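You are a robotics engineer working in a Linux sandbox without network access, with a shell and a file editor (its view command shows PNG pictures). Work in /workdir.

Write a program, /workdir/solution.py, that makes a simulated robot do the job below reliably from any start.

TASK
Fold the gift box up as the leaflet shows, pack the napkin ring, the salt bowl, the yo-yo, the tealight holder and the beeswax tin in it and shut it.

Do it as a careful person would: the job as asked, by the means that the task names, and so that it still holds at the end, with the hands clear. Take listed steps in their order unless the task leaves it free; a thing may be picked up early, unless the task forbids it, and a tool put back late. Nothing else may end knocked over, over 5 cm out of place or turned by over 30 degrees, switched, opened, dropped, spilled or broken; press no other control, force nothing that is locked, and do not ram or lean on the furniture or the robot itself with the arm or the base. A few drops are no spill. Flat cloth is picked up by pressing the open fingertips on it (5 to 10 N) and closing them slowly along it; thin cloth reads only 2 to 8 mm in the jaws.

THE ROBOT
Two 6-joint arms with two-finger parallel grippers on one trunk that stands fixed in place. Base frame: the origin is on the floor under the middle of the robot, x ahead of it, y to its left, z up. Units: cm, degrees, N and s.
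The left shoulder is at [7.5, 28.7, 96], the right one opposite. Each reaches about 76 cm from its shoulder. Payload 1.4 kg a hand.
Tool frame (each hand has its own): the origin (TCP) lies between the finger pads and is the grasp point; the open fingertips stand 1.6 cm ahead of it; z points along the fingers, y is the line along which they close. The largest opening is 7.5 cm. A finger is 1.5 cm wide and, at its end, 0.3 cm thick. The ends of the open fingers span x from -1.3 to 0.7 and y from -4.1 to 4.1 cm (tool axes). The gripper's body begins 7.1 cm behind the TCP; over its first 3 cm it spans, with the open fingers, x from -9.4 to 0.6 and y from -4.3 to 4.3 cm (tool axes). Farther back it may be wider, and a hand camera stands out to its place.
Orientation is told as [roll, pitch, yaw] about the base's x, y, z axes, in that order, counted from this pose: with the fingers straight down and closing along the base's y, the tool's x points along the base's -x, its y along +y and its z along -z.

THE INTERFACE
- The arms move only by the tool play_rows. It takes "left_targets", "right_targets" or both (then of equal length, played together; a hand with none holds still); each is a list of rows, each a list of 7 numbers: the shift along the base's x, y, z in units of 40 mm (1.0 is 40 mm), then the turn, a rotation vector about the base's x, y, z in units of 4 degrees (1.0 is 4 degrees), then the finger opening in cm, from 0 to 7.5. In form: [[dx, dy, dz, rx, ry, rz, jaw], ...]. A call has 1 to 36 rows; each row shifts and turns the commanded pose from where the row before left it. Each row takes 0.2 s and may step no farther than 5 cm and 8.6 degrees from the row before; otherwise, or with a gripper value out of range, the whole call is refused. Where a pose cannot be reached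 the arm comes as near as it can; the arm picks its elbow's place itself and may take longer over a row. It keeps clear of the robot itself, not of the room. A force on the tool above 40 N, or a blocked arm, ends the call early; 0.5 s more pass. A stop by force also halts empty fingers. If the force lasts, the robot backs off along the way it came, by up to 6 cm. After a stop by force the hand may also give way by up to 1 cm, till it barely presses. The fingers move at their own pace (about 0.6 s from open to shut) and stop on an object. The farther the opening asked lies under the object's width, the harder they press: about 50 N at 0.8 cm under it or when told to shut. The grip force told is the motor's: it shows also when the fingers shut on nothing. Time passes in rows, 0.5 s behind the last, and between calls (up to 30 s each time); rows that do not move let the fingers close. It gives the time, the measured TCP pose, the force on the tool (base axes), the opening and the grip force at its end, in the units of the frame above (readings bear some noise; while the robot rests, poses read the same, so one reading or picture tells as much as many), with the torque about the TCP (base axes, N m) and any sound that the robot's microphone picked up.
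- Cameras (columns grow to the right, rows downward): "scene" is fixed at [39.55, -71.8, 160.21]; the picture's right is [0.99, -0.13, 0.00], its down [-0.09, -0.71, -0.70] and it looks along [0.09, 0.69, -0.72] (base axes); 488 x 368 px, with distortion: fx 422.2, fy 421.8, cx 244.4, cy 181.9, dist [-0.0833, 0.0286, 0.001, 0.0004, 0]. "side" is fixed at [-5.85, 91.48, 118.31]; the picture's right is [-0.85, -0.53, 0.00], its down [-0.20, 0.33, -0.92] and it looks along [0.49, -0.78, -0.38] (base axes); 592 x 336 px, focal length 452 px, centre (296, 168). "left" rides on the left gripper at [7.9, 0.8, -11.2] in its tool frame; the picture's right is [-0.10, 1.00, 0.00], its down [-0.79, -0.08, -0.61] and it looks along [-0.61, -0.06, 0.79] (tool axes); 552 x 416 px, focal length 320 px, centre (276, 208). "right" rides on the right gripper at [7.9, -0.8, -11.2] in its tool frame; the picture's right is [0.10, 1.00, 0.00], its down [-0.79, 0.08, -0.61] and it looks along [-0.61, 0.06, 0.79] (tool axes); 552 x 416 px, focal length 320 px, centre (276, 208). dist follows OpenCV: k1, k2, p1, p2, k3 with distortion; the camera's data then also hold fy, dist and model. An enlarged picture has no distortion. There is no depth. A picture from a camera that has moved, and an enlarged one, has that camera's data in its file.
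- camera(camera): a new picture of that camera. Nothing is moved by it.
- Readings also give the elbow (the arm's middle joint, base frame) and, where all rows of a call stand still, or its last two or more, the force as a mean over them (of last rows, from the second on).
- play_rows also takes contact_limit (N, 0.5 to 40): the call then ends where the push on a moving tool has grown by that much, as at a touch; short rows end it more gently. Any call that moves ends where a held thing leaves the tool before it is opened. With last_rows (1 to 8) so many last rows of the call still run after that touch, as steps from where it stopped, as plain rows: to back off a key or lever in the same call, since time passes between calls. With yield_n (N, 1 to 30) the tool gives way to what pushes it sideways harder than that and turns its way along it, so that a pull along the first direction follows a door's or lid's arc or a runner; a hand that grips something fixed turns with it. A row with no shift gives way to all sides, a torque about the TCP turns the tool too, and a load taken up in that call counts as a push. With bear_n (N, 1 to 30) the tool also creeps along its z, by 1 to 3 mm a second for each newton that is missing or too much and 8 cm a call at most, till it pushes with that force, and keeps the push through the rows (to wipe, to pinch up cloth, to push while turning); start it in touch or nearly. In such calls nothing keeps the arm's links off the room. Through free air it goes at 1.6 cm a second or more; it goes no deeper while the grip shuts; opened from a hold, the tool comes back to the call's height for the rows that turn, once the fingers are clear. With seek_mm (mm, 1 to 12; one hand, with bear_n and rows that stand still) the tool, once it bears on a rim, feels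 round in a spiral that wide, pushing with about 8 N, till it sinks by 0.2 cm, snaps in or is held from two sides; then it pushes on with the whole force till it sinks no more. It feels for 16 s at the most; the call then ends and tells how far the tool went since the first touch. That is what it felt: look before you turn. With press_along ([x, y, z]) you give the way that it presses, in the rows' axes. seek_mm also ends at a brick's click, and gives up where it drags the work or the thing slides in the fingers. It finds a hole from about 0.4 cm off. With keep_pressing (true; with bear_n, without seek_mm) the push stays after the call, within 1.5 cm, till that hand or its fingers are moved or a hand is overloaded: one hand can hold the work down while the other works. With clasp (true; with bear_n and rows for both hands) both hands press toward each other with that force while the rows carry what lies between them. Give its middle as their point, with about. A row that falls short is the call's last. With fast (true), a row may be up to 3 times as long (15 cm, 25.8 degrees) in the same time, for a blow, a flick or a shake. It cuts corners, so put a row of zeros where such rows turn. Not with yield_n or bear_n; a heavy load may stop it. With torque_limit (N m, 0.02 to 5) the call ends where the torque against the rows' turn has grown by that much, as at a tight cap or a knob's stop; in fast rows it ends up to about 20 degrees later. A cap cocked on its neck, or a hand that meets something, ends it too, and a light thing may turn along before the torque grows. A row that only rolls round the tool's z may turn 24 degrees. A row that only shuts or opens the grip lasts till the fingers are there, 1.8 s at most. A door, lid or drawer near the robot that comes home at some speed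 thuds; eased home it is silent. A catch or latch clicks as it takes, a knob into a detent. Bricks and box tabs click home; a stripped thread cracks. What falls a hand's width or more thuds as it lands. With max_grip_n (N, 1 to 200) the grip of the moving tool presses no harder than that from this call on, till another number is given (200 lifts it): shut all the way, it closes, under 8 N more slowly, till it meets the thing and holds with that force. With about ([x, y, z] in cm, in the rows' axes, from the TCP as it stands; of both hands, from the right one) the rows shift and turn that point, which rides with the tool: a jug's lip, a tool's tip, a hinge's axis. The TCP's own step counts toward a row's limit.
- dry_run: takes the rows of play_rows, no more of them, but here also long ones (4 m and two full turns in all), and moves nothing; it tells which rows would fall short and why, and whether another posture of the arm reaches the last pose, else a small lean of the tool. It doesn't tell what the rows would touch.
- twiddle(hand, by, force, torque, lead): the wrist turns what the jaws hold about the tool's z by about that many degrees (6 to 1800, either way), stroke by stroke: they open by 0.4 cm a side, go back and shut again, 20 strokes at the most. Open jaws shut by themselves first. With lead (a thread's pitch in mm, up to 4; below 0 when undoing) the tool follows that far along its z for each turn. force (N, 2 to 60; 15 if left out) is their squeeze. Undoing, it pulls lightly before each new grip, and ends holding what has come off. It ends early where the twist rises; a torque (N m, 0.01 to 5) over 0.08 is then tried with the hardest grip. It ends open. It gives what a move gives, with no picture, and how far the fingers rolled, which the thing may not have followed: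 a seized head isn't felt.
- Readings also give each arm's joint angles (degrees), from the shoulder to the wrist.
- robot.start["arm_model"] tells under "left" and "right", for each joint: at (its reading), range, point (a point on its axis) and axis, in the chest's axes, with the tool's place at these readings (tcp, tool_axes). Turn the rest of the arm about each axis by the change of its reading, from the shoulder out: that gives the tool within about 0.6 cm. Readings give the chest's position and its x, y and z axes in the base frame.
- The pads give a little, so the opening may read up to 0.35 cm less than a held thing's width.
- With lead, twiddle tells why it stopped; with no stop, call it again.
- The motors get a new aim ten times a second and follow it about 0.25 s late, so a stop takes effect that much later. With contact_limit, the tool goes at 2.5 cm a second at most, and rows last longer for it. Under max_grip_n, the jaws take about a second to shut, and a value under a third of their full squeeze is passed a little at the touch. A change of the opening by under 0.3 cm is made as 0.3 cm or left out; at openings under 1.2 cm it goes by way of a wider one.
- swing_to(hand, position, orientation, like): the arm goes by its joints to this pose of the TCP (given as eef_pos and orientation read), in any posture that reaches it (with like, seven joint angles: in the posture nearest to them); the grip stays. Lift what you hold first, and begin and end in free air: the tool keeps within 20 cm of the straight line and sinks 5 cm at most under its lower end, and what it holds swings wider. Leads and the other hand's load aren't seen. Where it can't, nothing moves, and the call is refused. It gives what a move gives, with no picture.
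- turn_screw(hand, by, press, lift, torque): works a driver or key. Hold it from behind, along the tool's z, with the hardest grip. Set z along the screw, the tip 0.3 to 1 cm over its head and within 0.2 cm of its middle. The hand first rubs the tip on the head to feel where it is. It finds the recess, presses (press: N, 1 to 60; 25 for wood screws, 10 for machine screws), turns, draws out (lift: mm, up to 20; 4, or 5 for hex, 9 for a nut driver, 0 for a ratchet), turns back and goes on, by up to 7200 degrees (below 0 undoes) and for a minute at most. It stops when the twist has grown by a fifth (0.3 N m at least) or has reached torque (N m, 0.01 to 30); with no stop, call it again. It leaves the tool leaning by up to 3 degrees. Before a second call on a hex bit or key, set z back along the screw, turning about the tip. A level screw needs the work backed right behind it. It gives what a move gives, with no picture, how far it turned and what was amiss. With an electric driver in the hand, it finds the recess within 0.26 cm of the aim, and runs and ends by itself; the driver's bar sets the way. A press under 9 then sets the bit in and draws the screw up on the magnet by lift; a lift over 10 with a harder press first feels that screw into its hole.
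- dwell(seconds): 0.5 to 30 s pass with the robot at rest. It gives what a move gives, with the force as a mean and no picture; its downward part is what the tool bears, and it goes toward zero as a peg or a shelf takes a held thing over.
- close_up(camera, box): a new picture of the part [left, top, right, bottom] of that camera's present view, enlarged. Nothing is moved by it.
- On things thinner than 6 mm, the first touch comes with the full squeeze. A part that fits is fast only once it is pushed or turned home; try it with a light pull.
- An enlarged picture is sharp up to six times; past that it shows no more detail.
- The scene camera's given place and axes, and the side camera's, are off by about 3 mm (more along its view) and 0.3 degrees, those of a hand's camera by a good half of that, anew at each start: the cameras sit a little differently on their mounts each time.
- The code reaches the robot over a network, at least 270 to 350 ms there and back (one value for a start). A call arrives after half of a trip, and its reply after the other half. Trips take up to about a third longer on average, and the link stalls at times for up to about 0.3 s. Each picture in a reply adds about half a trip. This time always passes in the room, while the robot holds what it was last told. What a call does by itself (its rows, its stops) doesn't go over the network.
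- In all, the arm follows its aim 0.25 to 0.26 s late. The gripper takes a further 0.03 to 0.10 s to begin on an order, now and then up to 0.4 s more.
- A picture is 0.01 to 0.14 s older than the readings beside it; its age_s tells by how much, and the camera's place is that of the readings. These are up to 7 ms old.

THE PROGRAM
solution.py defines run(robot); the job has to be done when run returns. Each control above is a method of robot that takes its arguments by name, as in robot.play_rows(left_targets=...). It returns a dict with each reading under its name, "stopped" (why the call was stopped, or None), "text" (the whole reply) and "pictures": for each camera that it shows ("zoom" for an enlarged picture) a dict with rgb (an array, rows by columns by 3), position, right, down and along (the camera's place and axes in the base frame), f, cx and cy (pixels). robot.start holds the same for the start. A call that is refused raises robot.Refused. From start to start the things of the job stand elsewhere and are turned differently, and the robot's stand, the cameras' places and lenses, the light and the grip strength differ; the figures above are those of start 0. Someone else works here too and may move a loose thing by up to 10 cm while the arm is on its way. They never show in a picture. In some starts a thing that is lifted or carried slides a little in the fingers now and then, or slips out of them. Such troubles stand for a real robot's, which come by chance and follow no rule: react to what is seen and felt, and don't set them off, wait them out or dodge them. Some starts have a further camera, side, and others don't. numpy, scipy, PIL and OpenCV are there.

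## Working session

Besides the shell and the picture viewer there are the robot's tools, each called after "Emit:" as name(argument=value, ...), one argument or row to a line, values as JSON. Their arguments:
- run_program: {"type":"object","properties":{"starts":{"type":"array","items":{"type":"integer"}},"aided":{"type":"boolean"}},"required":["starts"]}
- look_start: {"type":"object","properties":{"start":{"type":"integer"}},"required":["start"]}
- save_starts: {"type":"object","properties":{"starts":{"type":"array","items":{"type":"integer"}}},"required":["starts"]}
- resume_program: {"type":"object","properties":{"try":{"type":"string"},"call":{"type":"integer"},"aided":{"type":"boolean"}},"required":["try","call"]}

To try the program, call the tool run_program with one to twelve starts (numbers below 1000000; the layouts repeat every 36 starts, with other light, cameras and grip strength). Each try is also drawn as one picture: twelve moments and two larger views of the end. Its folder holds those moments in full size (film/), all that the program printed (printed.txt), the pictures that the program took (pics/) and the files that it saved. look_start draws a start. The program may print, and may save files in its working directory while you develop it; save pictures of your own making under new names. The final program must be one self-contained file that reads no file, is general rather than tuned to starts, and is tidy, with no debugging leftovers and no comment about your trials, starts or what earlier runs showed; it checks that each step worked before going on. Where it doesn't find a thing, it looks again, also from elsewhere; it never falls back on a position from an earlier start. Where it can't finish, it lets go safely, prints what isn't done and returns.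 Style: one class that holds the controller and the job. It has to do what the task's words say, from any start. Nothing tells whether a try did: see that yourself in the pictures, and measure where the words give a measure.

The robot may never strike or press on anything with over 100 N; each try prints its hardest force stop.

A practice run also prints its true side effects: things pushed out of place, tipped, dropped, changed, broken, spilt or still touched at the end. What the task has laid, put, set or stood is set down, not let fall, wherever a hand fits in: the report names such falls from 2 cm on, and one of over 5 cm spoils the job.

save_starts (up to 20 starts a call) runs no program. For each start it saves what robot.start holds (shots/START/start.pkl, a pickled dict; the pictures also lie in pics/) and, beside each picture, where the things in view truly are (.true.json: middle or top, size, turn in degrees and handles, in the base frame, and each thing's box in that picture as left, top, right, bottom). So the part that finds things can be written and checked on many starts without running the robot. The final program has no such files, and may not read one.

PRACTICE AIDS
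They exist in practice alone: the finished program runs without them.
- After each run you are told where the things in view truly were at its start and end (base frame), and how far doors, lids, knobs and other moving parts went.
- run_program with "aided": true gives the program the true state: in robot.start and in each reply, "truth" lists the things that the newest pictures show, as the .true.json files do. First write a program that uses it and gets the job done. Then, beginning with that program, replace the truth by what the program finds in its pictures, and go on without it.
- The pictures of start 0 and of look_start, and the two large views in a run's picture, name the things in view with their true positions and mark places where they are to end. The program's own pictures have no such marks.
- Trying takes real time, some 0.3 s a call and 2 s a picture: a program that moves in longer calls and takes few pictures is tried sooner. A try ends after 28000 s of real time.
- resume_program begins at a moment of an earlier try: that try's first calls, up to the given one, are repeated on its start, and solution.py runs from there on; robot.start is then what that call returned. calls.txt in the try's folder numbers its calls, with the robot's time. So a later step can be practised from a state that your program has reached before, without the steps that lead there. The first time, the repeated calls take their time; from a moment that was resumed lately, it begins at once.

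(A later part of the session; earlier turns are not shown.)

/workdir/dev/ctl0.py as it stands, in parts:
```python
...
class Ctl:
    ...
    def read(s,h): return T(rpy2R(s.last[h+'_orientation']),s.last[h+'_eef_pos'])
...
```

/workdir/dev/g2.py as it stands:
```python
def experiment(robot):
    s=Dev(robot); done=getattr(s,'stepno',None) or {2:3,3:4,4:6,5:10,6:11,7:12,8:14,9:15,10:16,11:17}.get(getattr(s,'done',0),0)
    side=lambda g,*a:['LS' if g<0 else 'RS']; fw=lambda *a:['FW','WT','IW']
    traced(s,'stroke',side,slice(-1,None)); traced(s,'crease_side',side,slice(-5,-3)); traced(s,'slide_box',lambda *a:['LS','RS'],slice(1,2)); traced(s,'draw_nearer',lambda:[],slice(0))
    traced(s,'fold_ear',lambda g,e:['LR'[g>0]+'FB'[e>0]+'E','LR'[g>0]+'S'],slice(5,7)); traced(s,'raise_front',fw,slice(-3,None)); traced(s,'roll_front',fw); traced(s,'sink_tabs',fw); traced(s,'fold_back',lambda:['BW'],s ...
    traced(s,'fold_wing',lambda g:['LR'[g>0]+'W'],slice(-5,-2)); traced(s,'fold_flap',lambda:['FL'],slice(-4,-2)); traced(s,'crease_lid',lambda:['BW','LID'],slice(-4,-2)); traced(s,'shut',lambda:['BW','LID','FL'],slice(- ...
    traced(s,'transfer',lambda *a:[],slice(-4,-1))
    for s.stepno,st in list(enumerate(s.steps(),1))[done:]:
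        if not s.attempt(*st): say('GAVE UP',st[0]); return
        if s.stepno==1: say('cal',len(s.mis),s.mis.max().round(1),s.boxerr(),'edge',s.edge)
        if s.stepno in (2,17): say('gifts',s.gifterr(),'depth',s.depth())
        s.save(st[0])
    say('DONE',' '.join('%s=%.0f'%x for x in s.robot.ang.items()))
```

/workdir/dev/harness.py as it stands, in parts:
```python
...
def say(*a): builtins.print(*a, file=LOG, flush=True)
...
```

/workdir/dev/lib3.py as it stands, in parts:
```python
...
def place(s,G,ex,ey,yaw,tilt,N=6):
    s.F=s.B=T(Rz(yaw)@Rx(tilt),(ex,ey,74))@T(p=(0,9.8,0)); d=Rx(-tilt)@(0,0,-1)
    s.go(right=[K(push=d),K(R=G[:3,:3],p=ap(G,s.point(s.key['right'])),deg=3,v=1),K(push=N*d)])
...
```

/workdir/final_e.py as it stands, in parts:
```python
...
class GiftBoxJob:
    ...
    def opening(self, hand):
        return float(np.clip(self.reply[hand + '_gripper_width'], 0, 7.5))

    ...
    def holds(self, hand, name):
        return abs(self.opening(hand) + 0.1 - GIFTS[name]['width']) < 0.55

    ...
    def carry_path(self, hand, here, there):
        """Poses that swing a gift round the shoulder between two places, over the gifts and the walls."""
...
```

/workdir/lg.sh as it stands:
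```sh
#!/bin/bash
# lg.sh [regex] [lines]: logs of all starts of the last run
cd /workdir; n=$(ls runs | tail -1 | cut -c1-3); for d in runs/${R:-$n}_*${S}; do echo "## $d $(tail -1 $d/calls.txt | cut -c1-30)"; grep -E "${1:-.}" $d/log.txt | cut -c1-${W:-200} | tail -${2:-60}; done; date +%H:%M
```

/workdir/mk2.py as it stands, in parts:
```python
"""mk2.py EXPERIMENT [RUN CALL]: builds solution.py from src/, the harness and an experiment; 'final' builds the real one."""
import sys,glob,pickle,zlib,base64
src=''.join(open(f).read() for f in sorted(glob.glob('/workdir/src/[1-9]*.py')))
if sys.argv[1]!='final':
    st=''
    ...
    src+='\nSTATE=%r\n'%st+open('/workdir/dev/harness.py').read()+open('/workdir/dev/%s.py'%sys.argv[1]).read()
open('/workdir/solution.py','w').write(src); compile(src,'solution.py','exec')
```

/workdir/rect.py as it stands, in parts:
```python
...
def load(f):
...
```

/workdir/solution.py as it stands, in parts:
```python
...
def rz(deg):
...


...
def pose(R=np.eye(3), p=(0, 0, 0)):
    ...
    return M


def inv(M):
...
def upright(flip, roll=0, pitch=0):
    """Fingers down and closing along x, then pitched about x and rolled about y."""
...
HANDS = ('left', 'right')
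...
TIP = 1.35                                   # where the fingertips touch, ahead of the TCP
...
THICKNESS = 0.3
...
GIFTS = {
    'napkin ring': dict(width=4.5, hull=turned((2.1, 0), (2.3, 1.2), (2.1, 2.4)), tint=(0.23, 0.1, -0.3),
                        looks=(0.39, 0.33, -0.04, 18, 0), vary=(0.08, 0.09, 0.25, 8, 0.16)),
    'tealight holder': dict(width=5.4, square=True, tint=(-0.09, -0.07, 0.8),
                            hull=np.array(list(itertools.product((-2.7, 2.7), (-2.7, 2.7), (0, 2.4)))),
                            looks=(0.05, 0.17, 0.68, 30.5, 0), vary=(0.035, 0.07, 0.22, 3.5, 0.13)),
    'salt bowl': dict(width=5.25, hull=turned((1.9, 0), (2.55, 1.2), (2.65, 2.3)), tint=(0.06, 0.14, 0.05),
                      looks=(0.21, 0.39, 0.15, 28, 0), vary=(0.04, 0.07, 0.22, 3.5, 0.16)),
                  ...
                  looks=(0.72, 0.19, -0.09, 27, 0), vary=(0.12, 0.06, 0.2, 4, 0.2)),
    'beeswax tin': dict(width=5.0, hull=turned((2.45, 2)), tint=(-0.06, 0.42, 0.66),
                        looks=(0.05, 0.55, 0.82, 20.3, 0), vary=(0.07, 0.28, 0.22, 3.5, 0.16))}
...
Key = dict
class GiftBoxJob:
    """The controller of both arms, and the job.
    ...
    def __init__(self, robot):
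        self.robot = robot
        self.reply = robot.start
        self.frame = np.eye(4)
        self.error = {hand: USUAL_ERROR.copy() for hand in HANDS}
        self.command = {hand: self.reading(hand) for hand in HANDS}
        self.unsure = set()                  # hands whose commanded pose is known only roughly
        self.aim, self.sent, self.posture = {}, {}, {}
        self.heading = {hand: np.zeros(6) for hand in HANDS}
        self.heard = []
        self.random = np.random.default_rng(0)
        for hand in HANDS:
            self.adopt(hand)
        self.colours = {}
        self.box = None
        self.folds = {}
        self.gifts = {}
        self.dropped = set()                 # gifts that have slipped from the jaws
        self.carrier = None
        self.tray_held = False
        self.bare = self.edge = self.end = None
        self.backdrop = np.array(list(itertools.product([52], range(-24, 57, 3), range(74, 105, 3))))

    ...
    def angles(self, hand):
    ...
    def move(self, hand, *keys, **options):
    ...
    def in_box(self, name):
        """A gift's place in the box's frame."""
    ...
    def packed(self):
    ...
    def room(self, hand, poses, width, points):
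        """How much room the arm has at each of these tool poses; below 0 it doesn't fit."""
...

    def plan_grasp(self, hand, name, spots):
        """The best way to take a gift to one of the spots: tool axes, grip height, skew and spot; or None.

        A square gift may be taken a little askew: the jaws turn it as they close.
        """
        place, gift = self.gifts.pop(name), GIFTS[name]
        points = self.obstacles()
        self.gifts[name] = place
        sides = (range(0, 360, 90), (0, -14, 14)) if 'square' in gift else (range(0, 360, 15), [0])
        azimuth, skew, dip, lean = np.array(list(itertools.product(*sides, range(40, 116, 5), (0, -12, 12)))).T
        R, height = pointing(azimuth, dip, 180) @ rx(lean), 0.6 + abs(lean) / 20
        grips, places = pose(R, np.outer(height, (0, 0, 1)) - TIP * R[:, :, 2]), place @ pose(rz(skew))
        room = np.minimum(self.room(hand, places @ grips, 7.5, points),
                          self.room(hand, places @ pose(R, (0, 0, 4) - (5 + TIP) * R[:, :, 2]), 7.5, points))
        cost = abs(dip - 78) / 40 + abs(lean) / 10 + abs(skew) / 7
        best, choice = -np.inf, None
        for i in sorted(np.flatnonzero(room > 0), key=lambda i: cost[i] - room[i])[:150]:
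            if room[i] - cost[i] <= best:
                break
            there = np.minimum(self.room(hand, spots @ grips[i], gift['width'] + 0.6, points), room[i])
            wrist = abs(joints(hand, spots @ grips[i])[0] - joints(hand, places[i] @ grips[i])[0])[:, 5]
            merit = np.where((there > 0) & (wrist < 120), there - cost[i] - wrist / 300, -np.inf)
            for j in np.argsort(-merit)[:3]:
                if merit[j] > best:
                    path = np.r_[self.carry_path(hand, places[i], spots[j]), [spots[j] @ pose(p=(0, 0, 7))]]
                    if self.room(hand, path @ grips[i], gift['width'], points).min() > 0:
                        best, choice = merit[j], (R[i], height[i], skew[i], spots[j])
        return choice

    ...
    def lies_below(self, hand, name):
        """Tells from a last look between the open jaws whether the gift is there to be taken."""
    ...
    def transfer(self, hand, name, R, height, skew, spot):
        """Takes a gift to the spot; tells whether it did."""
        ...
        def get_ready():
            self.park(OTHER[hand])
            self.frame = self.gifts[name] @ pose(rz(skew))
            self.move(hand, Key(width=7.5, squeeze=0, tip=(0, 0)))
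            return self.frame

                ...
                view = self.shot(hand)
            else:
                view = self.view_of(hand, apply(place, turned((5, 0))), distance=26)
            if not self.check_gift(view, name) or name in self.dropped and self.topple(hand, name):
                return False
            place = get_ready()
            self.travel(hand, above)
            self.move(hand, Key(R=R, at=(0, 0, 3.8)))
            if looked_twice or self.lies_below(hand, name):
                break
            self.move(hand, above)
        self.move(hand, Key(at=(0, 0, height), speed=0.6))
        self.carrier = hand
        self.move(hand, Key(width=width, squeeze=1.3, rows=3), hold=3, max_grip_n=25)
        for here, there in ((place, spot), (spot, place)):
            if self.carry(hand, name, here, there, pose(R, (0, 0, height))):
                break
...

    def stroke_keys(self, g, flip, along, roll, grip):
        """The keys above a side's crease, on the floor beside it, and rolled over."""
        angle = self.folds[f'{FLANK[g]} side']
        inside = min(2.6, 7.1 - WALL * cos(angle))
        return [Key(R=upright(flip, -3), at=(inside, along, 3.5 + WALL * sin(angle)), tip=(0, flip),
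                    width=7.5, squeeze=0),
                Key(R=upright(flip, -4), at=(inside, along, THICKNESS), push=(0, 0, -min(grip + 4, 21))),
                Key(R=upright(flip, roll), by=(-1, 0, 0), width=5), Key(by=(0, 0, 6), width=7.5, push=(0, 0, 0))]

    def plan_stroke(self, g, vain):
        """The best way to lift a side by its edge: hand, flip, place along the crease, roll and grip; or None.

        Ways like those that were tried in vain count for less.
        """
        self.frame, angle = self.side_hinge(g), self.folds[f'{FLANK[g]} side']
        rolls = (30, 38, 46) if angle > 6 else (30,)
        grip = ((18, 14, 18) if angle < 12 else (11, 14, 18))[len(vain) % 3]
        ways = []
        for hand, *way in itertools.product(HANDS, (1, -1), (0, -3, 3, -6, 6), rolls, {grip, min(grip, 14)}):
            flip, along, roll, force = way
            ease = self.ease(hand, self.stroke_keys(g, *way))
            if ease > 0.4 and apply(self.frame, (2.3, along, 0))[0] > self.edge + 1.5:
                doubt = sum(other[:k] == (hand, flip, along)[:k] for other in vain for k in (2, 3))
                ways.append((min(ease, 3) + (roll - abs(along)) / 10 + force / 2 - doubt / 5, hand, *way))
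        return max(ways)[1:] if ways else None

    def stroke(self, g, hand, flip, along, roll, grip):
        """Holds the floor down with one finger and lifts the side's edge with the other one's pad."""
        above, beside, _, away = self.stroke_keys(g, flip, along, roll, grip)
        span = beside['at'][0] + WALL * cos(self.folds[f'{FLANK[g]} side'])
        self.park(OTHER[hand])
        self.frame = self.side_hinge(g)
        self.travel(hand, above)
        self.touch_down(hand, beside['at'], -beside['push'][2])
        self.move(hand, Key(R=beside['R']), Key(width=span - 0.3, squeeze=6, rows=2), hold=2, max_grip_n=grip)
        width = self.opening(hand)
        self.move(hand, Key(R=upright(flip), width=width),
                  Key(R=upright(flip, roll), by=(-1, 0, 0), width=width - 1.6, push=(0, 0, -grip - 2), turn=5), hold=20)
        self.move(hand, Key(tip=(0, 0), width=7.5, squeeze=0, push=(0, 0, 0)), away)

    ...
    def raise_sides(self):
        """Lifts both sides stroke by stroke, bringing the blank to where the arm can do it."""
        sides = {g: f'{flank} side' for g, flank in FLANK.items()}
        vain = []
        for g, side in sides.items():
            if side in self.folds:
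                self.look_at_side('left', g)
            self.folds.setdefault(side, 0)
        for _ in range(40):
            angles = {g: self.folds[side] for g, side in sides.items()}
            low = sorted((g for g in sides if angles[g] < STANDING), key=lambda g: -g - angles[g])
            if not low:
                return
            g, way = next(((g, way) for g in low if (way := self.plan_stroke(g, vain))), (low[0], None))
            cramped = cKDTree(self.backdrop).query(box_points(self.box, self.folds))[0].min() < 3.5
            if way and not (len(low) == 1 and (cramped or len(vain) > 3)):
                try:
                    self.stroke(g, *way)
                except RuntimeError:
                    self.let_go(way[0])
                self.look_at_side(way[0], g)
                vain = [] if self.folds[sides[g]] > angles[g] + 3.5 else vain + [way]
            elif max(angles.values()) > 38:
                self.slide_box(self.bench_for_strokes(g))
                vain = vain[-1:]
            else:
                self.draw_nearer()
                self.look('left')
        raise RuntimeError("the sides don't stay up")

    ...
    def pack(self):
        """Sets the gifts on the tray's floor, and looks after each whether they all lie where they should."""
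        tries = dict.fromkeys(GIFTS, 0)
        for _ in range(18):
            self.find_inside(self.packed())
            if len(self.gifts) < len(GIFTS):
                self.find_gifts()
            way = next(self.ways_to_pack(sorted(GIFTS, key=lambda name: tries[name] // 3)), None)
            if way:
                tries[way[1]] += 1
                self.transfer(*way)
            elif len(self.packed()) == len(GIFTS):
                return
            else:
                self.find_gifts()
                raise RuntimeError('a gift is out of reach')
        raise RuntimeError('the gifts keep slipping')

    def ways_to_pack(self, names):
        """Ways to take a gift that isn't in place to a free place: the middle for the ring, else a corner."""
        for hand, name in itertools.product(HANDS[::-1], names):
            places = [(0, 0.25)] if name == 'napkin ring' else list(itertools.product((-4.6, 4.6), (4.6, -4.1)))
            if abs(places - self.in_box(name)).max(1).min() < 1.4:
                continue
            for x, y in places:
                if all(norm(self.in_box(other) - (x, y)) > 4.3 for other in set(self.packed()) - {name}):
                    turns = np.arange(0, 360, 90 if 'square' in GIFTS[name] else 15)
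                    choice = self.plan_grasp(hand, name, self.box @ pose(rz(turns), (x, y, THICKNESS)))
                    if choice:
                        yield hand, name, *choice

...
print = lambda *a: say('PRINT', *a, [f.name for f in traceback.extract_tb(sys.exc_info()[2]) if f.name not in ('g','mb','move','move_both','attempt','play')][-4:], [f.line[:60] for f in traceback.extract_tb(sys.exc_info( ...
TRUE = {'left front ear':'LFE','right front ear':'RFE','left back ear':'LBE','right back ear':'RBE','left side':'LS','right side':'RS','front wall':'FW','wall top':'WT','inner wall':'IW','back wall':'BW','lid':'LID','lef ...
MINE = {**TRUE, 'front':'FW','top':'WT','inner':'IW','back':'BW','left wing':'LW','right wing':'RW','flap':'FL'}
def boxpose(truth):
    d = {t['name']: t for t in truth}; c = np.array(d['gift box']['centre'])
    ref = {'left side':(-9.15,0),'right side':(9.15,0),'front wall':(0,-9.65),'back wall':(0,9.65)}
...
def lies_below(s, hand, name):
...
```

```bash
cd /workdir && python3 - <<'E'
import glob
def rep(old,new):
    n=0
    for f in glob.glob('src/*.py'):
        s=open(f).read()
        if old in s:
            n+=s.count(old); open(f,'w').write(s.replace(old,new))
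    print(n,old[:60].strip())
# lean of the first stroke
rep("def stroke_keys(self, g, flip, along, roll, grip):","def stroke_keys(self, g, flip, along, roll, grip, lean):")
rep("[Key(R=upright(flip, -3), at=(inside,","[Key(R=upright(flip, 1 - lean), at=(inside,")
rep("Key(R=upright(flip, -4), at=(inside, along, THICKNESS)","Key(R=upright(flip, -lean), at=(inside, along, THICKNESS)")
rep('''hand, flip, place along the crease, roll and grip; or None.

        Ways like those that were tried in vain count for less.''','''hand, flip, place along the crease, roll, grip, lean; or None.

        Ways like those that were tried in vain count for less. The lean has to bring the outer finger
        down beside a flat side's edge, and the wrist's true angle is uncertain, so it is varied too.''')
rep('''        ways = []
        for hand, *way in itertools.product(HANDS, (1, -1), (0, -3, 3, -6, 6), rolls, {grip, min(grip, 14)}):
            flip, along, roll, force = way
''','''        lean = 4 if angle > 6 else (4, 5, 6, 3, 7)[len(vain) % 5]
        ways = []
        for hand, *way in itertools.product(HANDS, (1, -1), (0, -3, 3, -6, 6), rolls, {grip, min(grip, 14)}, [lean]):
            flip, along, roll, force, _ = way
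''')
rep("def stroke(self, g, hand, flip, along, roll, grip):","def stroke(self, g, hand, flip, along, roll, grip, lean):")
rep("self.stroke_keys(g, flip, along, roll, grip)","self.stroke_keys(g, flip, along, roll, grip, lean)")
rep('''key=lambda g: -g - angles[g])
            if not low:''','''key=lambda g: -g - angles[g],
                         reverse=len(vain) % 20 >= 10)
            if not low:''')
# ring away from the square gift; a gift that fell in is set down anew
rep('''        """Ways to take a gift that isn't in place to a free place: the middle for the ring, else a corner."""
        for hand, name in itertools.product(HANDS[::-1], names):
            places = [(0, 0.25)] if name == 'napkin ring' else list(itertools.product((-4.6, 4.6), (4.6, -4.1)))
            if abs(places - self.in_box(name)).max(1).min() < 1.4:
''','''        """Ways to take a gift that hasn't been set in place to a free place.

        The ring goes in the middle, a little away from the corner that is kept for the square gift.
        """
        corners = list(itertools.product((-4.6, 4.6), (4.6, -4.1)))
        for hand, name in itertools.product(HANDS[::-1], names):
            places = {'napkin ring': [(0.45, -0.15)], 'tealight holder': corners}.get(name, corners[1:] + corners[:1])
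            if name in self.stowed and abs(places - self.in_box(name)).max(1).min() < 1.4:
''')
rep('''                tries[way[1]] += 1
                self.transfer(*way)
            elif len(self.packed()) == len(GIFTS):
                return
''','''                tries[way[1]] += 1
                if way[1] in self.packed():
                    self.stowed.add(way[1])
                if self.transfer(*way):
                    self.stowed.add(way[1])
            elif len(self.packed()) == len(GIFTS):
                for name in set(GIFTS) - self.stowed:
                    print(f'The {name} slipped into the box, where the fingers have no room to set it down anew.')
                return
''')
rep('''        self.carrier = None
        self.tray_held = False
''','''        self.stowed = set()                  # gifts that were set in the box, or handled there after a fall
        self.carrier = None
        self.tray_held = False
''')
rep('''    def plan_grasp(self, hand, name, spots):''','''    def gape(self, name):
        """How wide the jaws open to take a gift; in the box they have little room."""
        return GIFTS[name]['width'] + 1 if name in self.packed() else 7.5

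    def plan_grasp(self, hand, name, spots):''')
rep("place, gift = self.gifts.pop(name), GIFTS[name]","gape, place, gift = self.gape(name), self.gifts.pop(name), GIFTS[name]")
rep("self.room(hand, places @ grips, 7.5, points)","self.room(hand, places @ grips, gape, points)")
rep("(5 + TIP) * R[:, :, 2]), 7.5, points))","(5 + TIP) * R[:, :, 2]), gape, points))")
rep("self.move(hand, Key(width=7.5, squeeze=0, tip=(0, 0)))\n            return self.frame","self.move(hand, Key(width=self.gape(name), squeeze=0, tip=(0, 0)))\n            return self.frame")
rep("if looked_twice or self.lies_below(hand, name):","if looked_twice or name in self.packed() or self.lies_below(hand, name):")
E
grep -n "stroke_keys" src/*.py; python3 mk2.py final; awk 'length>120 {print FNR}' solution.py
cat > /tmp/reseat.py <<'E'
import pickle,sys,time
exec(compile(open('/workdir/solution.py').read(),'solution.py','exec'))
d,rep=pickle.load(open('/workdir/runs/135_start6022/state_637.pkl','rb'))
s=GiftBoxJob.__new__(GiftBoxJob); s.__dict__.update(d); s.reply=rep
good=dict(s.gifts); rng=np.random.default_rng(int(sys.argv[1]))
def put(n,x,y,a=0): s.gifts[n]=s.box@pose(rz(a),(x,y,THICKNESS))
def case(n,x,y,a,others):
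    s.gifts={}; 
    for k,p in others.items(): put(k,*p)
    put(n,x,y,a); s.stowed=set(others); t=time.time()
    w=next(s.ways_to_pack([n]),None)
    print(n[:4],round(x,1),round(y,1),round(a),'->',w and (w[0],round(w[2],1),w[3],(inv(s.box)@w[-1])[:2,3].round(1)),'%.1fs'%(time.time()-t),flush=True)
ALL={'napkin ring':(0.45,-0.15),'tealight holder':(-4.6,4.6),'salt bowl':(-4.6,-4.1),'yo-yo':(4.6,4.6),'beeswax tin':(4.6,-4.1)}
if sys.argv[1]=='0':
    case('tealight holder',5.28,-5.04,-3,{'napkin ring':(-.55,.25),'salt bowl':(-5,4.7),'yo-yo':(-4.5,-4.3),'beeswax tin':(4.2,4.4)})
    for n in ALL: case(n,*ALL[n],0,{k:v for k,v in ALL.items() if k!=n})
else:
  for i,n in enumerate(ALL):
    x,y=np.clip(ALL[n]+rng.normal(size=2)*.8,-5.6,6); case(n,x,y,rng.uniform(-10,10),dict(list(ALL.items())[:i]))
E
for i in 0 1 2 3; do timeout 100 python3 /tmp/reseat.py $i > /tmp/rs$i.txt 2>&1 & done; wait; cat /tmp/rs?.txt
```

```text
1 def stroke_keys(self, g, flip, along, roll, grip):
1 [Key(R=upright(flip, -3), at=(inside,
1 Key(R=upright(flip, -4), at=(inside, along, THICKNESS)
1 hand, flip, place along the crease, roll and grip; or None.
1 ways = []
        for hand, *way in itertools.produc
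1 def stroke(self, g, hand, flip, along, roll, grip):
1 self.stroke_keys(g, flip, along, roll, grip)
1 key=lambda g: -g - angles[g])
            if not low:
1 """Ways to take a gift that isn't in place to a free
1 tries[way[1]] += 1
                self.tran
1 self.carrier = None
        self.tray_held = False
1 def plan_grasp(self, hand, name, spots):
1 place, gift = self.gifts.pop(name), GIFTS[name]
1 self.room(hand, places @ grips, 7.5, points)
1 (5 + TIP) * R[:, :, 2]), 7.5, points))
1 self.move(hand, Key(width=7.5, squeeze=0, tip=(0, 0)))
1 if looked_twice or self.lies_below(hand, name):
src/6_tray.py:55:    def stroke_keys(self, g, flip, along, roll, grip, lean):
src/6_tray.py:77:            ease = self.ease(hand, self.stroke_keys(g, *way))
src/6_tray.py:85:        above, beside, _, away = self.stroke_keys(g, flip, along, roll, grip, lean)
Traceback (most recent call last):
  File "/tmp/reseat.py", line 15, in <module>
    case('tealight holder',5.28,-5.04,-3,{'napkin ring':(-.55,.25),'salt bowl':(-5,4.7),'yo-yo':(-4.5,-4.3),'beeswax tin':(4.2,4.4)})
    ~~~~^^^^^^^^^^^^^^^^^^^^^^^^^^^^^^^^^^^^^^^^^^^^^^^^^^^^^^^^^^^^^^^^^^^^^^^^^^^^^^^^^^^^^^^^^^^^^^^^^^^^^^^^^^^^^^^^^^^^^^^^^^^^^
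  File "/tmp/reseat.py", line 12, in case
    print(n[:4],round(x,1),round(y,1),round(a),'->',w and (w[0],round(w[2],1),w[3],(inv(s.box)@w[-1])[:2,3].round(1)),'%.1fs'%(time.time()-t),flush=True)
                                                                ~~~~~^^^^^^^^
TypeError: type numpy.ndarray doesn't define __round__ method
Traceback (most recent call last):
  File "/tmp/reseat.py", line 19, in <module>
    x,y=np.clip(ALL[n]+rng.normal(size=2)*.8,-5.6,6); case(n,x,y,rng.uniform(-10,10),dict(list(ALL.items())[:i]))
                                                      ~~~~^^^^^^^^^^^^^^^^^^^^^^^^^^^^^^^^^^^^^^^^^^^^^^^^^^^^^^^
  File "/tmp/reseat.py", line 12, in case
    print(n[:4],round(x,1),round(y,1),round(a),'->',w and (w[0],round(w[2],1),w[3],(inv(s.box)@w[-1])[:2,3].round(1)),'%.1fs'%(time.time()-t),flush=True)
                                                                ~~~~~^^^^^^^^
TypeError: type numpy.ndarray doesn't define __round__ method
Traceback (most recent call last):
  File "/tmp/reseat.py", line 19, in <module>
    x,y=np.clip(ALL[n]+rng.normal(size=2)*.8,-5.6,6); case(n,x,y,rng.uniform(-10,10),dict(list(ALL.items())[:i]))
                                                      ~~~~^^^^^^^^^^^^^^^^^^^^^^^^^^^^^^^^^^^^^^^^^^^^^^^^^^^^^^^
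  File "/tmp/reseat.py", line 12, in case
    print(n[:4],round(x,1),round(y,1),round(a),'->',w and (w[0],round(w[2],1),w[3],(inv(s.box)@w[-1])[:2,3].round(1)),'%.1fs'%(time.time()-t),flush=True)
                                                                ~~~~~^^^^^^^^
TypeError: type numpy.ndarray doesn't define __round__ method
Traceback (most recent call last):
  File "/tmp/reseat.py", line 19, in <module>
    x,y=np.clip(ALL[n]+rng.normal(size=2)*.8,-5.6,6); case(n,x,y,rng.uniform(-10,10),dict(list(ALL.items())[:i]))
                                                      ~~~~^^^^^^^^^^^^^^^^^^^^^^^^^^^^^^^^^^^^^^^^^^^^^^^^^^^^^^^
  File "/tmp/reseat.py", line 12, in case
    print(n[:4],round(x,1),round(y,1),round(a),'->',w and (w[0],round(w[2],1),w[3],(inv(s.box)@w[-1])[:2,3].round(1)),'%.1fs'%(time.time()-t),flush=True)
                                                                ~~~~~^^^^^^^^
TypeError: type numpy.ndarray doesn't define __round__ method
```

```bash
cd /workdir && sed -i 's/round(w\[2\],1),w\[3\]/round(float(w[3]),1),int(w[4]),round(np.degrees(np.arcsin(-w[2][2,2])))/' /tmp/reseat.py; for i in 0 1 2 3; do timeout 100 python3 /tmp/reseat.py $i > /tmp/rs$i.txt 2>&1 & done; wait; cat /tmp/rs?.txt
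```

```text
teal 5.3 -5.0 -3 -> ('right', 1.2, 0, 71, array([ 4.6, -4.1])) 0.5s
napk 0.5 -0.1 0 -> ('right', 0.6, 0, 80, array([ 0.5, -0.2])) 1.0s
teal -4.6 4.6 0 -> ('right', 1.2, 0, 74, array([-4.6,  4.6])) 0.6s
salt -4.6 -4.1 0 -> ('right', 0.6, 0, 90, array([-4.6, -4.1])) 1.2s
yo-y 4.6 4.6 0 -> ('right', 0.6, 0, 65, array([4.6, 4.6])) 0.7s
bees 4.6 -4.1 0 -> ('right', 0.6, 0, 80, array([ 4.6, -4.1])) 0.6s
napk 0.7 0.5 -7 -> ('right', 0.6, 0, 80, array([ 0.5, -0.2])) 1.1s
teal -5.6 5.3 -2 -> ('right', 1.2, 0, 74, array([-4.6,  4.6])) 0.5s
salt -5.0 -3.6 1 -> ('right', 0.6, 0, 85, array([-4.6, -4.1])) 1.3s
yo-y 4.8 4.6 1 -> ('right', 0.6, 0, 65, array([4.6, 4.6])) 0.7s
bees 4.0 -4.2 -4 -> ('right', 0.6, 0, 70, array([ 4.6, -4.1])) 0.8s
napk 0.6 -0.6 6 -> ('right', 0.6, 0, 80, array([ 0.5, -0.2])) 1.1s
teal -5.6 6.0 5 -> ('right', 1.2, 0, 74, array([-4.6,  4.6])) 0.5s
salt -4.9 -3.5 -5 -> ('right', 0.6, 0, 90, array([-4.6, -4.1])) 1.0s
yo-y 4.2 5.4 -7 -> ('right', 0.6, 0, 70, array([4.6, 4.6])) 0.7s
bees 4.3 -4.7 -2 -> ('right', 0.6, 0, 65, array([ 4.6, -4.1])) 1.0s
napk 2.1 -2.2 6 -> ('right', 0.6, 0, 75, array([ 0.5, -0.2])) 1.0s
teal -5.1 4.2 -1 -> ('right', 0.6, 0, 80, array([-4.6,  4.6])) 0.5s
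salt -5.6 -4.3 5 -> ('right', 0.6, 0, 85, array([-4.6, -4.1])) 1.2s
yo-y 6.0 4.8 0 -> ('right', 0.6, 0, 55, array([4.6, 4.6])) 0.7s
bees 4.4 -4.6 5 -> ('right', 0.6, 0, 85, array([ 4.6, -4.1])) 0.8s
```

```bash
cd /workdir && python3 - <<'E'
s=open('dev/g2.py').read()
s=s.replace("    for s.stepno,st in","""    todo={'tealight holder'}; _c=s.carry
    def carry(hand,name,here,there,grip):
        if name in todo and s.folds and s.holds(hand,name):
            todo.discard(name); path=inv(here)@s.carry_path(hand,here,there)@grip
            s.move(hand,Key(by=(0,0,2),speed=1),*[Key(R=M[:3,:3],at=M[:3,3]) for M in path])
            s.move(hand,Key(by=(0,0,-2.5),speed=1)); s.move(hand,Key(width=7.5,squeeze=0,rows=3),hold=3); say('test release',name,s.opening(hand))
        return _c(hand,name,here,there,grip)
    s.carry=carry
    for s.stepno,st in""")
open('dev/g9.py','w').write(s)
E
python3 mk2.py g9 137_start7046 241
```

```text
(no output)
```

Emit:
resume_program(
  try="137_start7046",
  call=241,
  aided=true,
)

```text
start 7046: the program ran to its end; ended at 2977 s after 721 calls; force stops 2, the hardest at 40 N; side effects: none; picture: runs/139_start7046/film.png
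truly, at the start (base frame, cm): gift box middle [40.3, 23.9, 74.1], turned 26.0 degrees; napkin ring middle [33.9, -14.8, 75.2], turned -87.0 degrees; gift box inside top [40.2, 24.0, 74.3], turned 26.0 degrees; salt bowl middle [39.8, -4.6, 75.2], turned -28.0 degrees; yo-yo middle [51.1, -4.0, 75.2], turned 11.0 degrees; tealight holder middle [44.4, -16.7, 75.2], turned -54.0 degrees; beeswax tin middle [28.0, -1.8, 75.0], turned -75.0 degrees; gift box left side middle [29.9, 18.7, 74.1], turned to 0.0 degrees (shut 90.0, open 0.0); gift box left front ear middle [35.4, 7.7, 74.1], turned to -0.0 degrees (shut 90.0, open 0.0); gift box front wall middle [45.7, 13.0, 74.1], turned to -0.0 degrees (shut 90.0, open 0.0); gift box wall top middle [46.9, 10.5, 74.1], turned to -0.0 degrees (shut 90.0, open 0.0); gift box inner wall middle [48.2, 8.1, 74.1], turned to 0.0 degrees (shut 90.0, open 0.0); gift box left back ear middle [24.5, 29.5, 74.1], turned to 0.0 degrees (shut 90.0, open 0.0); wax brush middle [41.0, -71.0, 77.7], turned -90.0 degrees; gift box back wall middle [34.9, 34.7, 74.1], turned to -0.0 degrees (shut 90.0, open 0.0); cork block middle [34.5, -71.0, 75.8], turned -90.0 degrees
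truly, at the end (base frame, cm): gift box middle [40.1, 0.0, 74.1], turned 15.0 degrees; gift box inside top [40.1, 0.2, 74.3], turned 15.0 degrees; salt bowl middle [37.0, -4.9, 75.5], turned -11.0 degrees; gift box left lid wing middle [31.8, -1.8, 77.2], turned to 95.0 degrees (shut 90.0, open 0.0); gift box wall top middle [42.5, -9.0, 79.1], turned to 85.9 degrees (shut 90.0, open 0.0); gift box left front ear middle [36.5, -10.6, 76.6], turned to 89.6 degrees (shut 90.0, open 0.0); gift box left side middle [31.3, -2.3, 76.6], turned to 90.5 degrees (shut 90.0, open 0.0); gift box lid middle [39.9, 0.7, 79.1], turned to 92.1 degrees (shut 90.0, open 0.0); gift box lid flap middle [42.3, -8.2, 77.2], turned to 87.5 degrees (shut 90.0, open 0.0); gift box inner wall middle [42.4, -8.6, 76.7], turned to 93.3 degrees (shut 90.0, open 0.0); gift box front wall middle [42.6, -9.3, 76.6], turned to 89.4 degrees (shut 90.0, open 0.0); gift box left back ear middle [31.5, 7.4, 76.6], turned to 89.5 degrees (shut 90.0, open 0.0); gift box right front ear middle [48.5, -7.4, 76.6], turned to 89.6 degrees (shut 90.0, open 0.0); gift box back wall middle [37.6, 9.5, 76.6], turned to 87.4 degrees (shut 90.0, open 0.0); gift box right lid wing middle [48.2, 2.6, 77.2], turned to 96.0 degrees (shut 90.0, open 0.0); gift box right side middle [49.0, 2.4, 76.6], turned to 89.6 degrees (shut 90.0, open 0.0)
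truly, parts that move: gift box left side turns from 90 (shut) to 0 (open) degrees: 0 at the start, 0 to 138.8 on the way, 90.5 at the end; gift box left front ear turns from 90 (shut) to 0 (open) degrees: -0 at the start, -8.9 to 148.1 on the way, 89.6 at the end; gift box front wall turns from 90 (shut) to 0 (open) degrees: -0 at the start, -0 to 90.6 on the way, 89.4 at the end; gift box wall top turns from 90 (shut) to 0 (open) degrees: -0 at the start, -0 to 98.1 on the way, 85.9 at the end; gift box inner wall turns from 90 (shut) to 0 (open) degrees: 0 at the start, 0 to 109.8 on the way, 93.3 at the end; gift box left back ear turns from 90 (shut) to 0 (open) degrees: 0 at the start, -8.8 to 149.3 on the way, 89.5 at the end; gift box back wall turns from 90 (shut) to 0 (open) degrees: -0 at the start, -0.2 to 91.3 on the way, 87.4 at the end; gift box lid turns from 90 (shut) to 0 (open) degrees: -0 at the start, -2 to 93.5 on the way, 92.1 at the end
```

```bash
cd /workdir && W=170 ./lg.sh '^stroke|^slide|PRINT|rror|GAVE|thud|STOP|DONE|carry|packed|test rel|below|edge\?|^gifts' 70
```

```text
## runs/139_start7046 962 2977.1 s camera
stroke 1 left -1 0 30 18 4 0w7.5F3
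stroke 1 left -1 -3 30 14 5 0w7.5F0
stroke 1 left -1 0 30 18 6 0w7.5F1
stroke 1 left 1 -6 30 18 3 0w7.5F2
stroke 1 left 1 -6 30 14 7 0w7.5F2
stroke 1 left -1 3 30 18 4 0w7.5F1
stroke 1 left -1 0 30 18 5 0w7.5F3
stroke 1 left -1 -3 30 14 6 0w7.5F1
stroke 1 left -1 3 30 18 3 0w7.5F2
stroke 1 left 1 -6 30 18 7 0w7.5F2
stroke -1 left 1 0 30 14 4 0w7.5F1
stroke -1 left 1 0 30 18 5 8w7.5F2
stroke -1 left 1 0 30 18 4 23w7.5F1
stroke -1 left 1 0 30 11 4 30w7.5F0
stroke -1 left 1 0 30 11 4 64w7.5F2
stroke 1 left -1 0 30 18 4 0w7.5F3
stroke 1 left -1 0 30 14 5 0w7.5F1
stroke 1 left -1 -3 30 18 6 1w7.5F1
STOP 409 ['raise_sides', 'stroke', 'touch_down'] stopped in row 9 (left hand): the force on the tool passed i l[-1  1  1]p[  0   0 -21]
stroke 1 left -1 3 30 18 3 1w7.5F0
slide_box 82/1w0.3F1
stroke 1 left 1 0 30 14 5 1w7.5F1
stroke 1 left 1 0 30 18 6 16w7.5F2
stroke 1 left 1 0 46 11 4 27w7.5F2
STOP 452 ['<module>', 'raise_sides', 'stroke'] stopped in row 9 (left hand): the force on the tool passed i l[-1  1  0]p[  0   0 -13]
stroke 1 left 1 0 46 11 4 27w5.8F17
stroke 1 left -1 0 46 14 4 10w7.5F2
stroke 1 left 1 0 46 18 4 10w7.5F2
stroke 1 left -1 0 46 18 4 31w7.5F1
stroke 1 left 1 0 46 11 4 66w7.5F1
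slide_box 63/76w0.5F3
 packed 727 True
 below 736 napk True dip75 off0.1 lat0.1
 carry 740 napk True up0.01 F [-0.8, 0.2, 0.2] w 4.34
 packed 745 True napk(0.2,0.0)
 below 754 teal True dip67 off0.1 lat0.1
test release tealight holder 7.5
 carry 759 teal True up-0.34 F [-0.2, 0.5, 1.0] w 7.5
 packed 764 True napk(0.2,-0.2)
 edge? teal (False,) [ 51.  -12.8] 62 1003
 edge? teal (True,) [ 51.17 -11.87] -10 925
 packed 865 True napk(0.2,-0.2) teal(-4.7,4.5)
 packed 869 True napk(0.2,0.0) teal(-4.8,4.5)
 carry 880 teal True up-0.21 F [-0.1, -0.3, 0.4] w 5.36
 packed 885 True napk(0.3,-0.2) teal(-4.8,4.2)
 below 894 salt True dip90 off0.1 lat0.1
 carry 898 salt True up-0.09 F [1.2, 1.2, 0.3] w 5.01
 packed 903 True napk(0.5,0.2) teal(-4.8,4.5) salt(-4.2,-3.3)
 below 912 yo-y True dip65 off0.2 lat0.2
 carry 916 yo-y True up-0.17 F [-0.4, -0.8, -0.3] w 5.09
 packed 921 True napk(0.5,0.0) teal(-4.8,4.3) salt(-4.3,-3.5) yo-y(4.5,4.5)
 below 930 bees True dip85 off0.1 lat-0.0
 carry 934 bees True up-0.17 F [-0.7, -0.9, 0.4] w 4.84
 packed 939 True napk(0.2,0.0) teal(-4.8,4.3) salt(-4.2,-3.5) yo-y(4.5,4.5) bees(4.2,-4.3)
gifts napk:0.2,0.0 teal:0.2,0.2,-0 salt:0.4,0.2 yo-y:0.2,-0.0 bees:0.3,-0.0 depth 71.0
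DONE LID=92 RW=96 FL=88 BW=87 LW=95 RBE=89 IW=93 LBE=90 WT=86 RS=90 RFE=90 FW=89 LS=90 LFE=90
01:48
```

```bash
cd /workdir; python3 mk2.py final && cp solution.py final_f.py && rm -rf src_f && cp -r src src_f; awk 'length>120' solution.py | wc -l; grep -n "open(\|pickle\|truth\|say(" solution.py; diff final_e.py solution.py; nproc; uptime; for d in runs/136_*; do echo "$d $(stat -c %y $d/solution.py | cut -c12-19) $(stat -c %y $(ls $d/pics/*.png | sort -V | sed -n 6p) | cut -c12-19) $(stat -c %y $d/calls.txt | cut -c12-19)"; done
```

```text
0
694a695
>         self.stowed = set()                  # gifts that were set in the box, or handled there after a fall
1285a1287,1290
>     def gape(self, name):
>         """How wide the jaws open to take a gift; in the box they have little room."""
>         return GIFTS[name]['width'] + 1 if name in self.packed() else 7.5
> 
1291c1296
<         place, gift = self.gifts.pop(name), GIFTS[name]
---
>         gape, place, gift = self.gape(name), self.gifts.pop(name), GIFTS[name]
1298,1299c1303,1304
<         room = np.minimum(self.room(hand, places @ grips, 7.5, points),
<                           self.room(hand, places @ pose(R, (0, 0, 4) - (5 + TIP) * R[:, :, 2]), 7.5, points))
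---
>         room = np.minimum(self.room(hand, places @ grips, gape, points),
>                           self.room(hand, places @ pose(R, (0, 0, 4) - (5 + TIP) * R[:, :, 2]), gape, points))
1370c1375
<             self.move(hand, Key(width=7.5, squeeze=0, tip=(0, 0)))
---
>             self.move(hand, Key(width=self.gape(name), squeeze=0, tip=(0, 0)))
1386c1391
<             if looked_twice or self.lies_below(hand, name):
---
>             if looked_twice or name in self.packed() or self.lies_below(hand, name):
1541c1546
<     def stroke_keys(self, g, flip, along, roll, grip):
---
>     def stroke_keys(self, g, flip, along, roll, grip, lean):
1545c1550
<         return [Key(R=upright(flip, -3), at=(inside, along, 3.5 + WALL * sin(angle)), tip=(0, flip),
---
>         return [Key(R=upright(flip, 1 - lean), at=(inside, along, 3.5 + WALL * sin(angle)), tip=(0, flip),
1547c1552
<                 Key(R=upright(flip, -4), at=(inside, along, THICKNESS), push=(0, 0, -min(grip + 4, 21))),
---
>                 Key(R=upright(flip, -lean), at=(inside, along, THICKNESS), push=(0, 0, -min(grip + 4, 21))),
1551c1556
<         """The best way to lift a side by its edge: hand, flip, place along the crease, roll and grip; or None.
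---
>         """The best way to lift a side by its edge: hand, flip, place along the crease, roll, grip, lean; or None.
1553c1558,1559
<         Ways like those that were tried in vain count for less.
---
>         Ways like those that were tried in vain count for less. The lean has to bring the outer finger
>         down beside a flat side's edge, and the wrist's true angle is uncertain, so it is varied too.
1557a1564
>         lean = 4 if angle > 6 else (4, 5, 6, 3, 7)[len(vain) % 5]
1559,1560c1566,1567
<         for hand, *way in itertools.product(HANDS, (1, -1), (0, -3, 3, -6, 6), rolls, {grip, min(grip, 14)}):
<             flip, along, roll, force = way
---
>         for hand, *way in itertools.product(HANDS, (1, -1), (0, -3, 3, -6, 6), rolls, {grip, min(grip, 14)}, [lean]):
>             flip, along, roll, force, _ = way
1567c1574
<     def stroke(self, g, hand, flip, along, roll, grip):
---
>     def stroke(self, g, hand, flip, along, roll, grip, lean):
1569c1576
<         above, beside, _, away = self.stroke_keys(g, flip, along, roll, grip)
---
>         above, beside, _, away = self.stroke_keys(g, flip, along, roll, grip, lean)
1622c1629,1630
<             low = sorted((g for g in sides if angles[g] < STANDING), key=lambda g: -g - angles[g])
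---
>             low = sorted((g for g in sides if angles[g] < STANDING), key=lambda g: -g - angles[g],
>                          reverse=len(vain) % 20 >= 10)
1985c1993,1996
<                 self.transfer(*way)
---
>                 if way[1] in self.packed():
>                     self.stowed.add(way[1])
>                 if self.transfer(*way):
>                     self.stowed.add(way[1])
1986a1998,1999
>                 for name in set(GIFTS) - self.stowed:
>                     print(f'The {name} slipped into the box, where the fingers have no room to set it down anew.')
1994c2007,2011
<         """Ways to take a gift that isn't in place to a free place: the middle for the ring, else a corner."""
---
>         """Ways to take a gift that hasn't been set in place to a free place.
> 
>         The ring goes in the middle, a little away from the corner that is kept for the square gift.
>         """
>         corners = list(itertools.product((-4.6, 4.6), (4.6, -4.1)))
1996,1997c2013,2014
<             places = [(0, 0.25)] if name == 'napkin ring' else list(itertools.product((-4.6, 4.6), (4.6, -4.1)))
<             if abs(places - self.in_box(name)).max(1).min() < 1.4:
---
>             places = {'napkin ring': [(0.45, -0.15)], 'tealight holder': corners}.get(name, corners[1:] + corners[:1])
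>             if name in self.stowed and abs(places - self.in_box(name)).max(1).min() < 1.4:
2
 02:19:28 up 11:59,  0 users,  load average: 0.12, 0.04, 0.01
runs/136_start7022 23:01:14 00:00:00 00:00:00
runs/136_start7025 23:02:02 00:00:00 00:00:00
runs/136_start7028 23:01:38 00:00:00 00:00:00
runs/136_start7031 23:02:07 00:00:00 00:00:00
runs/136_start7034 23:02:11 00:00:00 00:00:00
runs/136_start7037 23:01:14 00:00:00 00:00:00
runs/136_start7040 23:01:38 00:00:00 00:00:00
runs/136_start7043 23:01:44 00:00:00 00:00:00
runs/136_start7046 23:02:06 00:00:00 00:00:00
runs/136_start7049 23:01:43 00:00:00 00:00:00
runs/136_start7052 23:01:11 00:00:00 00:00:00
runs/136_start7055 23:01:14 00:00:00 00:00:00
```

```bash
cd /workdir && printf 'def run(robot):\n    pass\n' > solution.py
```

```text
(no output)
```

Emit:
resume_program(
  try="137_start7046",
  call=1,
  aided=true,
)

```text
start 7046: the program ran to its end; ended at 2 s after 0 calls; force stops 0; side effects: none; picture: runs/140_start7046/film.png
truly, at the start (base frame, cm): gift box middle [40.3, 23.9, 74.1], turned 26.0 degrees; napkin ring middle [33.9, -14.8, 75.2], turned -87.0 degrees; gift box inside top [40.2, 24.0, 74.3], turned 26.0 degrees; salt bowl middle [39.8, -4.6, 75.2], turned -28.0 degrees; yo-yo middle [51.1, -4.0, 75.2], turned 11.0 degrees; tealight holder middle [44.4, -16.7, 75.2], turned -54.0 degrees; beeswax tin middle [28.0, -1.8, 75.0], turned -75.0 degrees; gift box left side middle [29.9, 18.7, 74.1], turned to 0.0 degrees (shut 90.0, open 0.0); gift box left front ear middle [35.4, 7.7, 74.1], turned to -0.0 degrees (shut 90.0, open 0.0); gift box front wall middle [45.7, 13.0, 74.1], turned to -0.0 degrees (shut 90.0, open 0.0); gift box wall top middle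 [46.9, 10.5, 74.1], turned to -0.0 degrees (shut 90.0, open 0.0); gift box inner wall middle [48.2, 8.1, 74.1], turned to 0.0 degrees (shut 90.0, open 0.0); gift box left back ear middle [24.5, 29.5, 74.1], turned to 0.0 degrees (shut 90.0, open 0.0); wax brush middle [41.0, -71.0, 77.7], turned -90.0 degrees; gift box back wall middle [34.9, 34.7, 74.1], turned to -0.0 degrees (shut 90.0, open 0.0); cork block middle [34.5, -71.0, 75.8], turned -90.0 degrees
truly, at the end (base frame, cm): gift box middle [40.3, 23.9, 74.1], turned 26.0 degrees; napkin ring middle [33.9, -14.8, 75.2], turned -87.0 degrees; gift box inside top [40.2, 24.0, 74.3], turned 26.0 degrees; salt bowl middle [39.8, -4.6, 75.2], turned -28.0 degrees; yo-yo middle [51.1, -4.0, 75.2], turned 11.0 degrees; tealight holder middle [44.4, -16.7, 75.2], turned -54.0 degrees; beeswax tin middle [28.0, -1.8, 75.0], turned -75.0 degrees; gift box left side middle [29.9, 18.7, 74.1], turned to 0.0 degrees (shut 90.0, open 0.0); gift box left front ear middle [35.4, 7.7, 74.1], turned to -0.0 degrees (shut 90.0, open 0.0); gift box front wall middle [45.7, 13.0, 74.1], turned to -0.0 degrees (shut 90.0, open 0.0); gift box wall top middle [46.9, 10.5, 74.1], turned to -0.0 degrees (shut 90.0, open 0.0); gift box inner wall middle [48.2, 8.1, 74.1], turned to 0.0 degrees (shut 90.0, open 0.0); gift box left back ear middle [24.5, 29.5, 74.1], turned to 0.0 degrees (shut 90.0, open 0.0); wax brush middle [41.0, -71.0, 77.7], turned -90.0 degrees; gift box back wall middle [34.9, 34.7, 74.1], turned to -0.0 degrees (shut 90.0, open 0.0); cork block middle [34.5, -71.0, 75.8], turned -90.0 degrees
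truly, parts that move: gift box left side turns from 90 (shut) to 0 (open) degrees: 0 at the start, 0 to 0 on the way, 0 at the end; gift box left front ear turns from 90 (shut) to 0 (open) degrees: -0 at the start, -0 to -0 on the way, -0 at the end; gift box front wall turns from 90 (shut) to 0 (open) degrees: -0 at the start, -0 to -0 on the way, -0 at the end; gift box wall top turns from 90 (shut) to 0 (open) degrees: -0 at the start, -0 to -0 on the way, -0 at the end; gift box inner wall turns from 90 (shut) to 0 (open) degrees: 0 at the start, 0 to 0 on the way, 0 at the end; gift box left back ear turns from 90 (shut) to 0 (open) degrees: 0 at the start, 0 to 0 on the way, 0 at the end; gift box back wall turns from 90 (shut) to 0 (open) degrees: -0 at the start, -0 to -0 on the way, -0 at the end
```

```bash
cd /workdir && cp final_f.py solution.py && cmp solution.py final_f.py && wc -l solution.py; for d in runs/12[0-9]_*start[1-5]0?? runs/135_* runs/136_*; do [ -f $d/calls.txt ] && wc -l < $d/calls.txt; done | sort -n | tr '\n' ' '
```

```text
2124 solution.py
76 145 574 578 583 583 585 585 586 588 592 596 599 600 603 605 605 605 606 606 606 608 610 611 615 618 620 620 621 622 622 622 624 624 624 626 626 626 628 629 630 630 632 634 634 635 635 636 636 636 637 638 639 643 643 644 645 647 650 651 652 654 655 656 656 659 660 661 662 662 663 666 668 672 672 678 684 685 691 694 694 696 707 708 711 717 722 726 727 730 739 744 747 817 868 988 1157 1414 
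```

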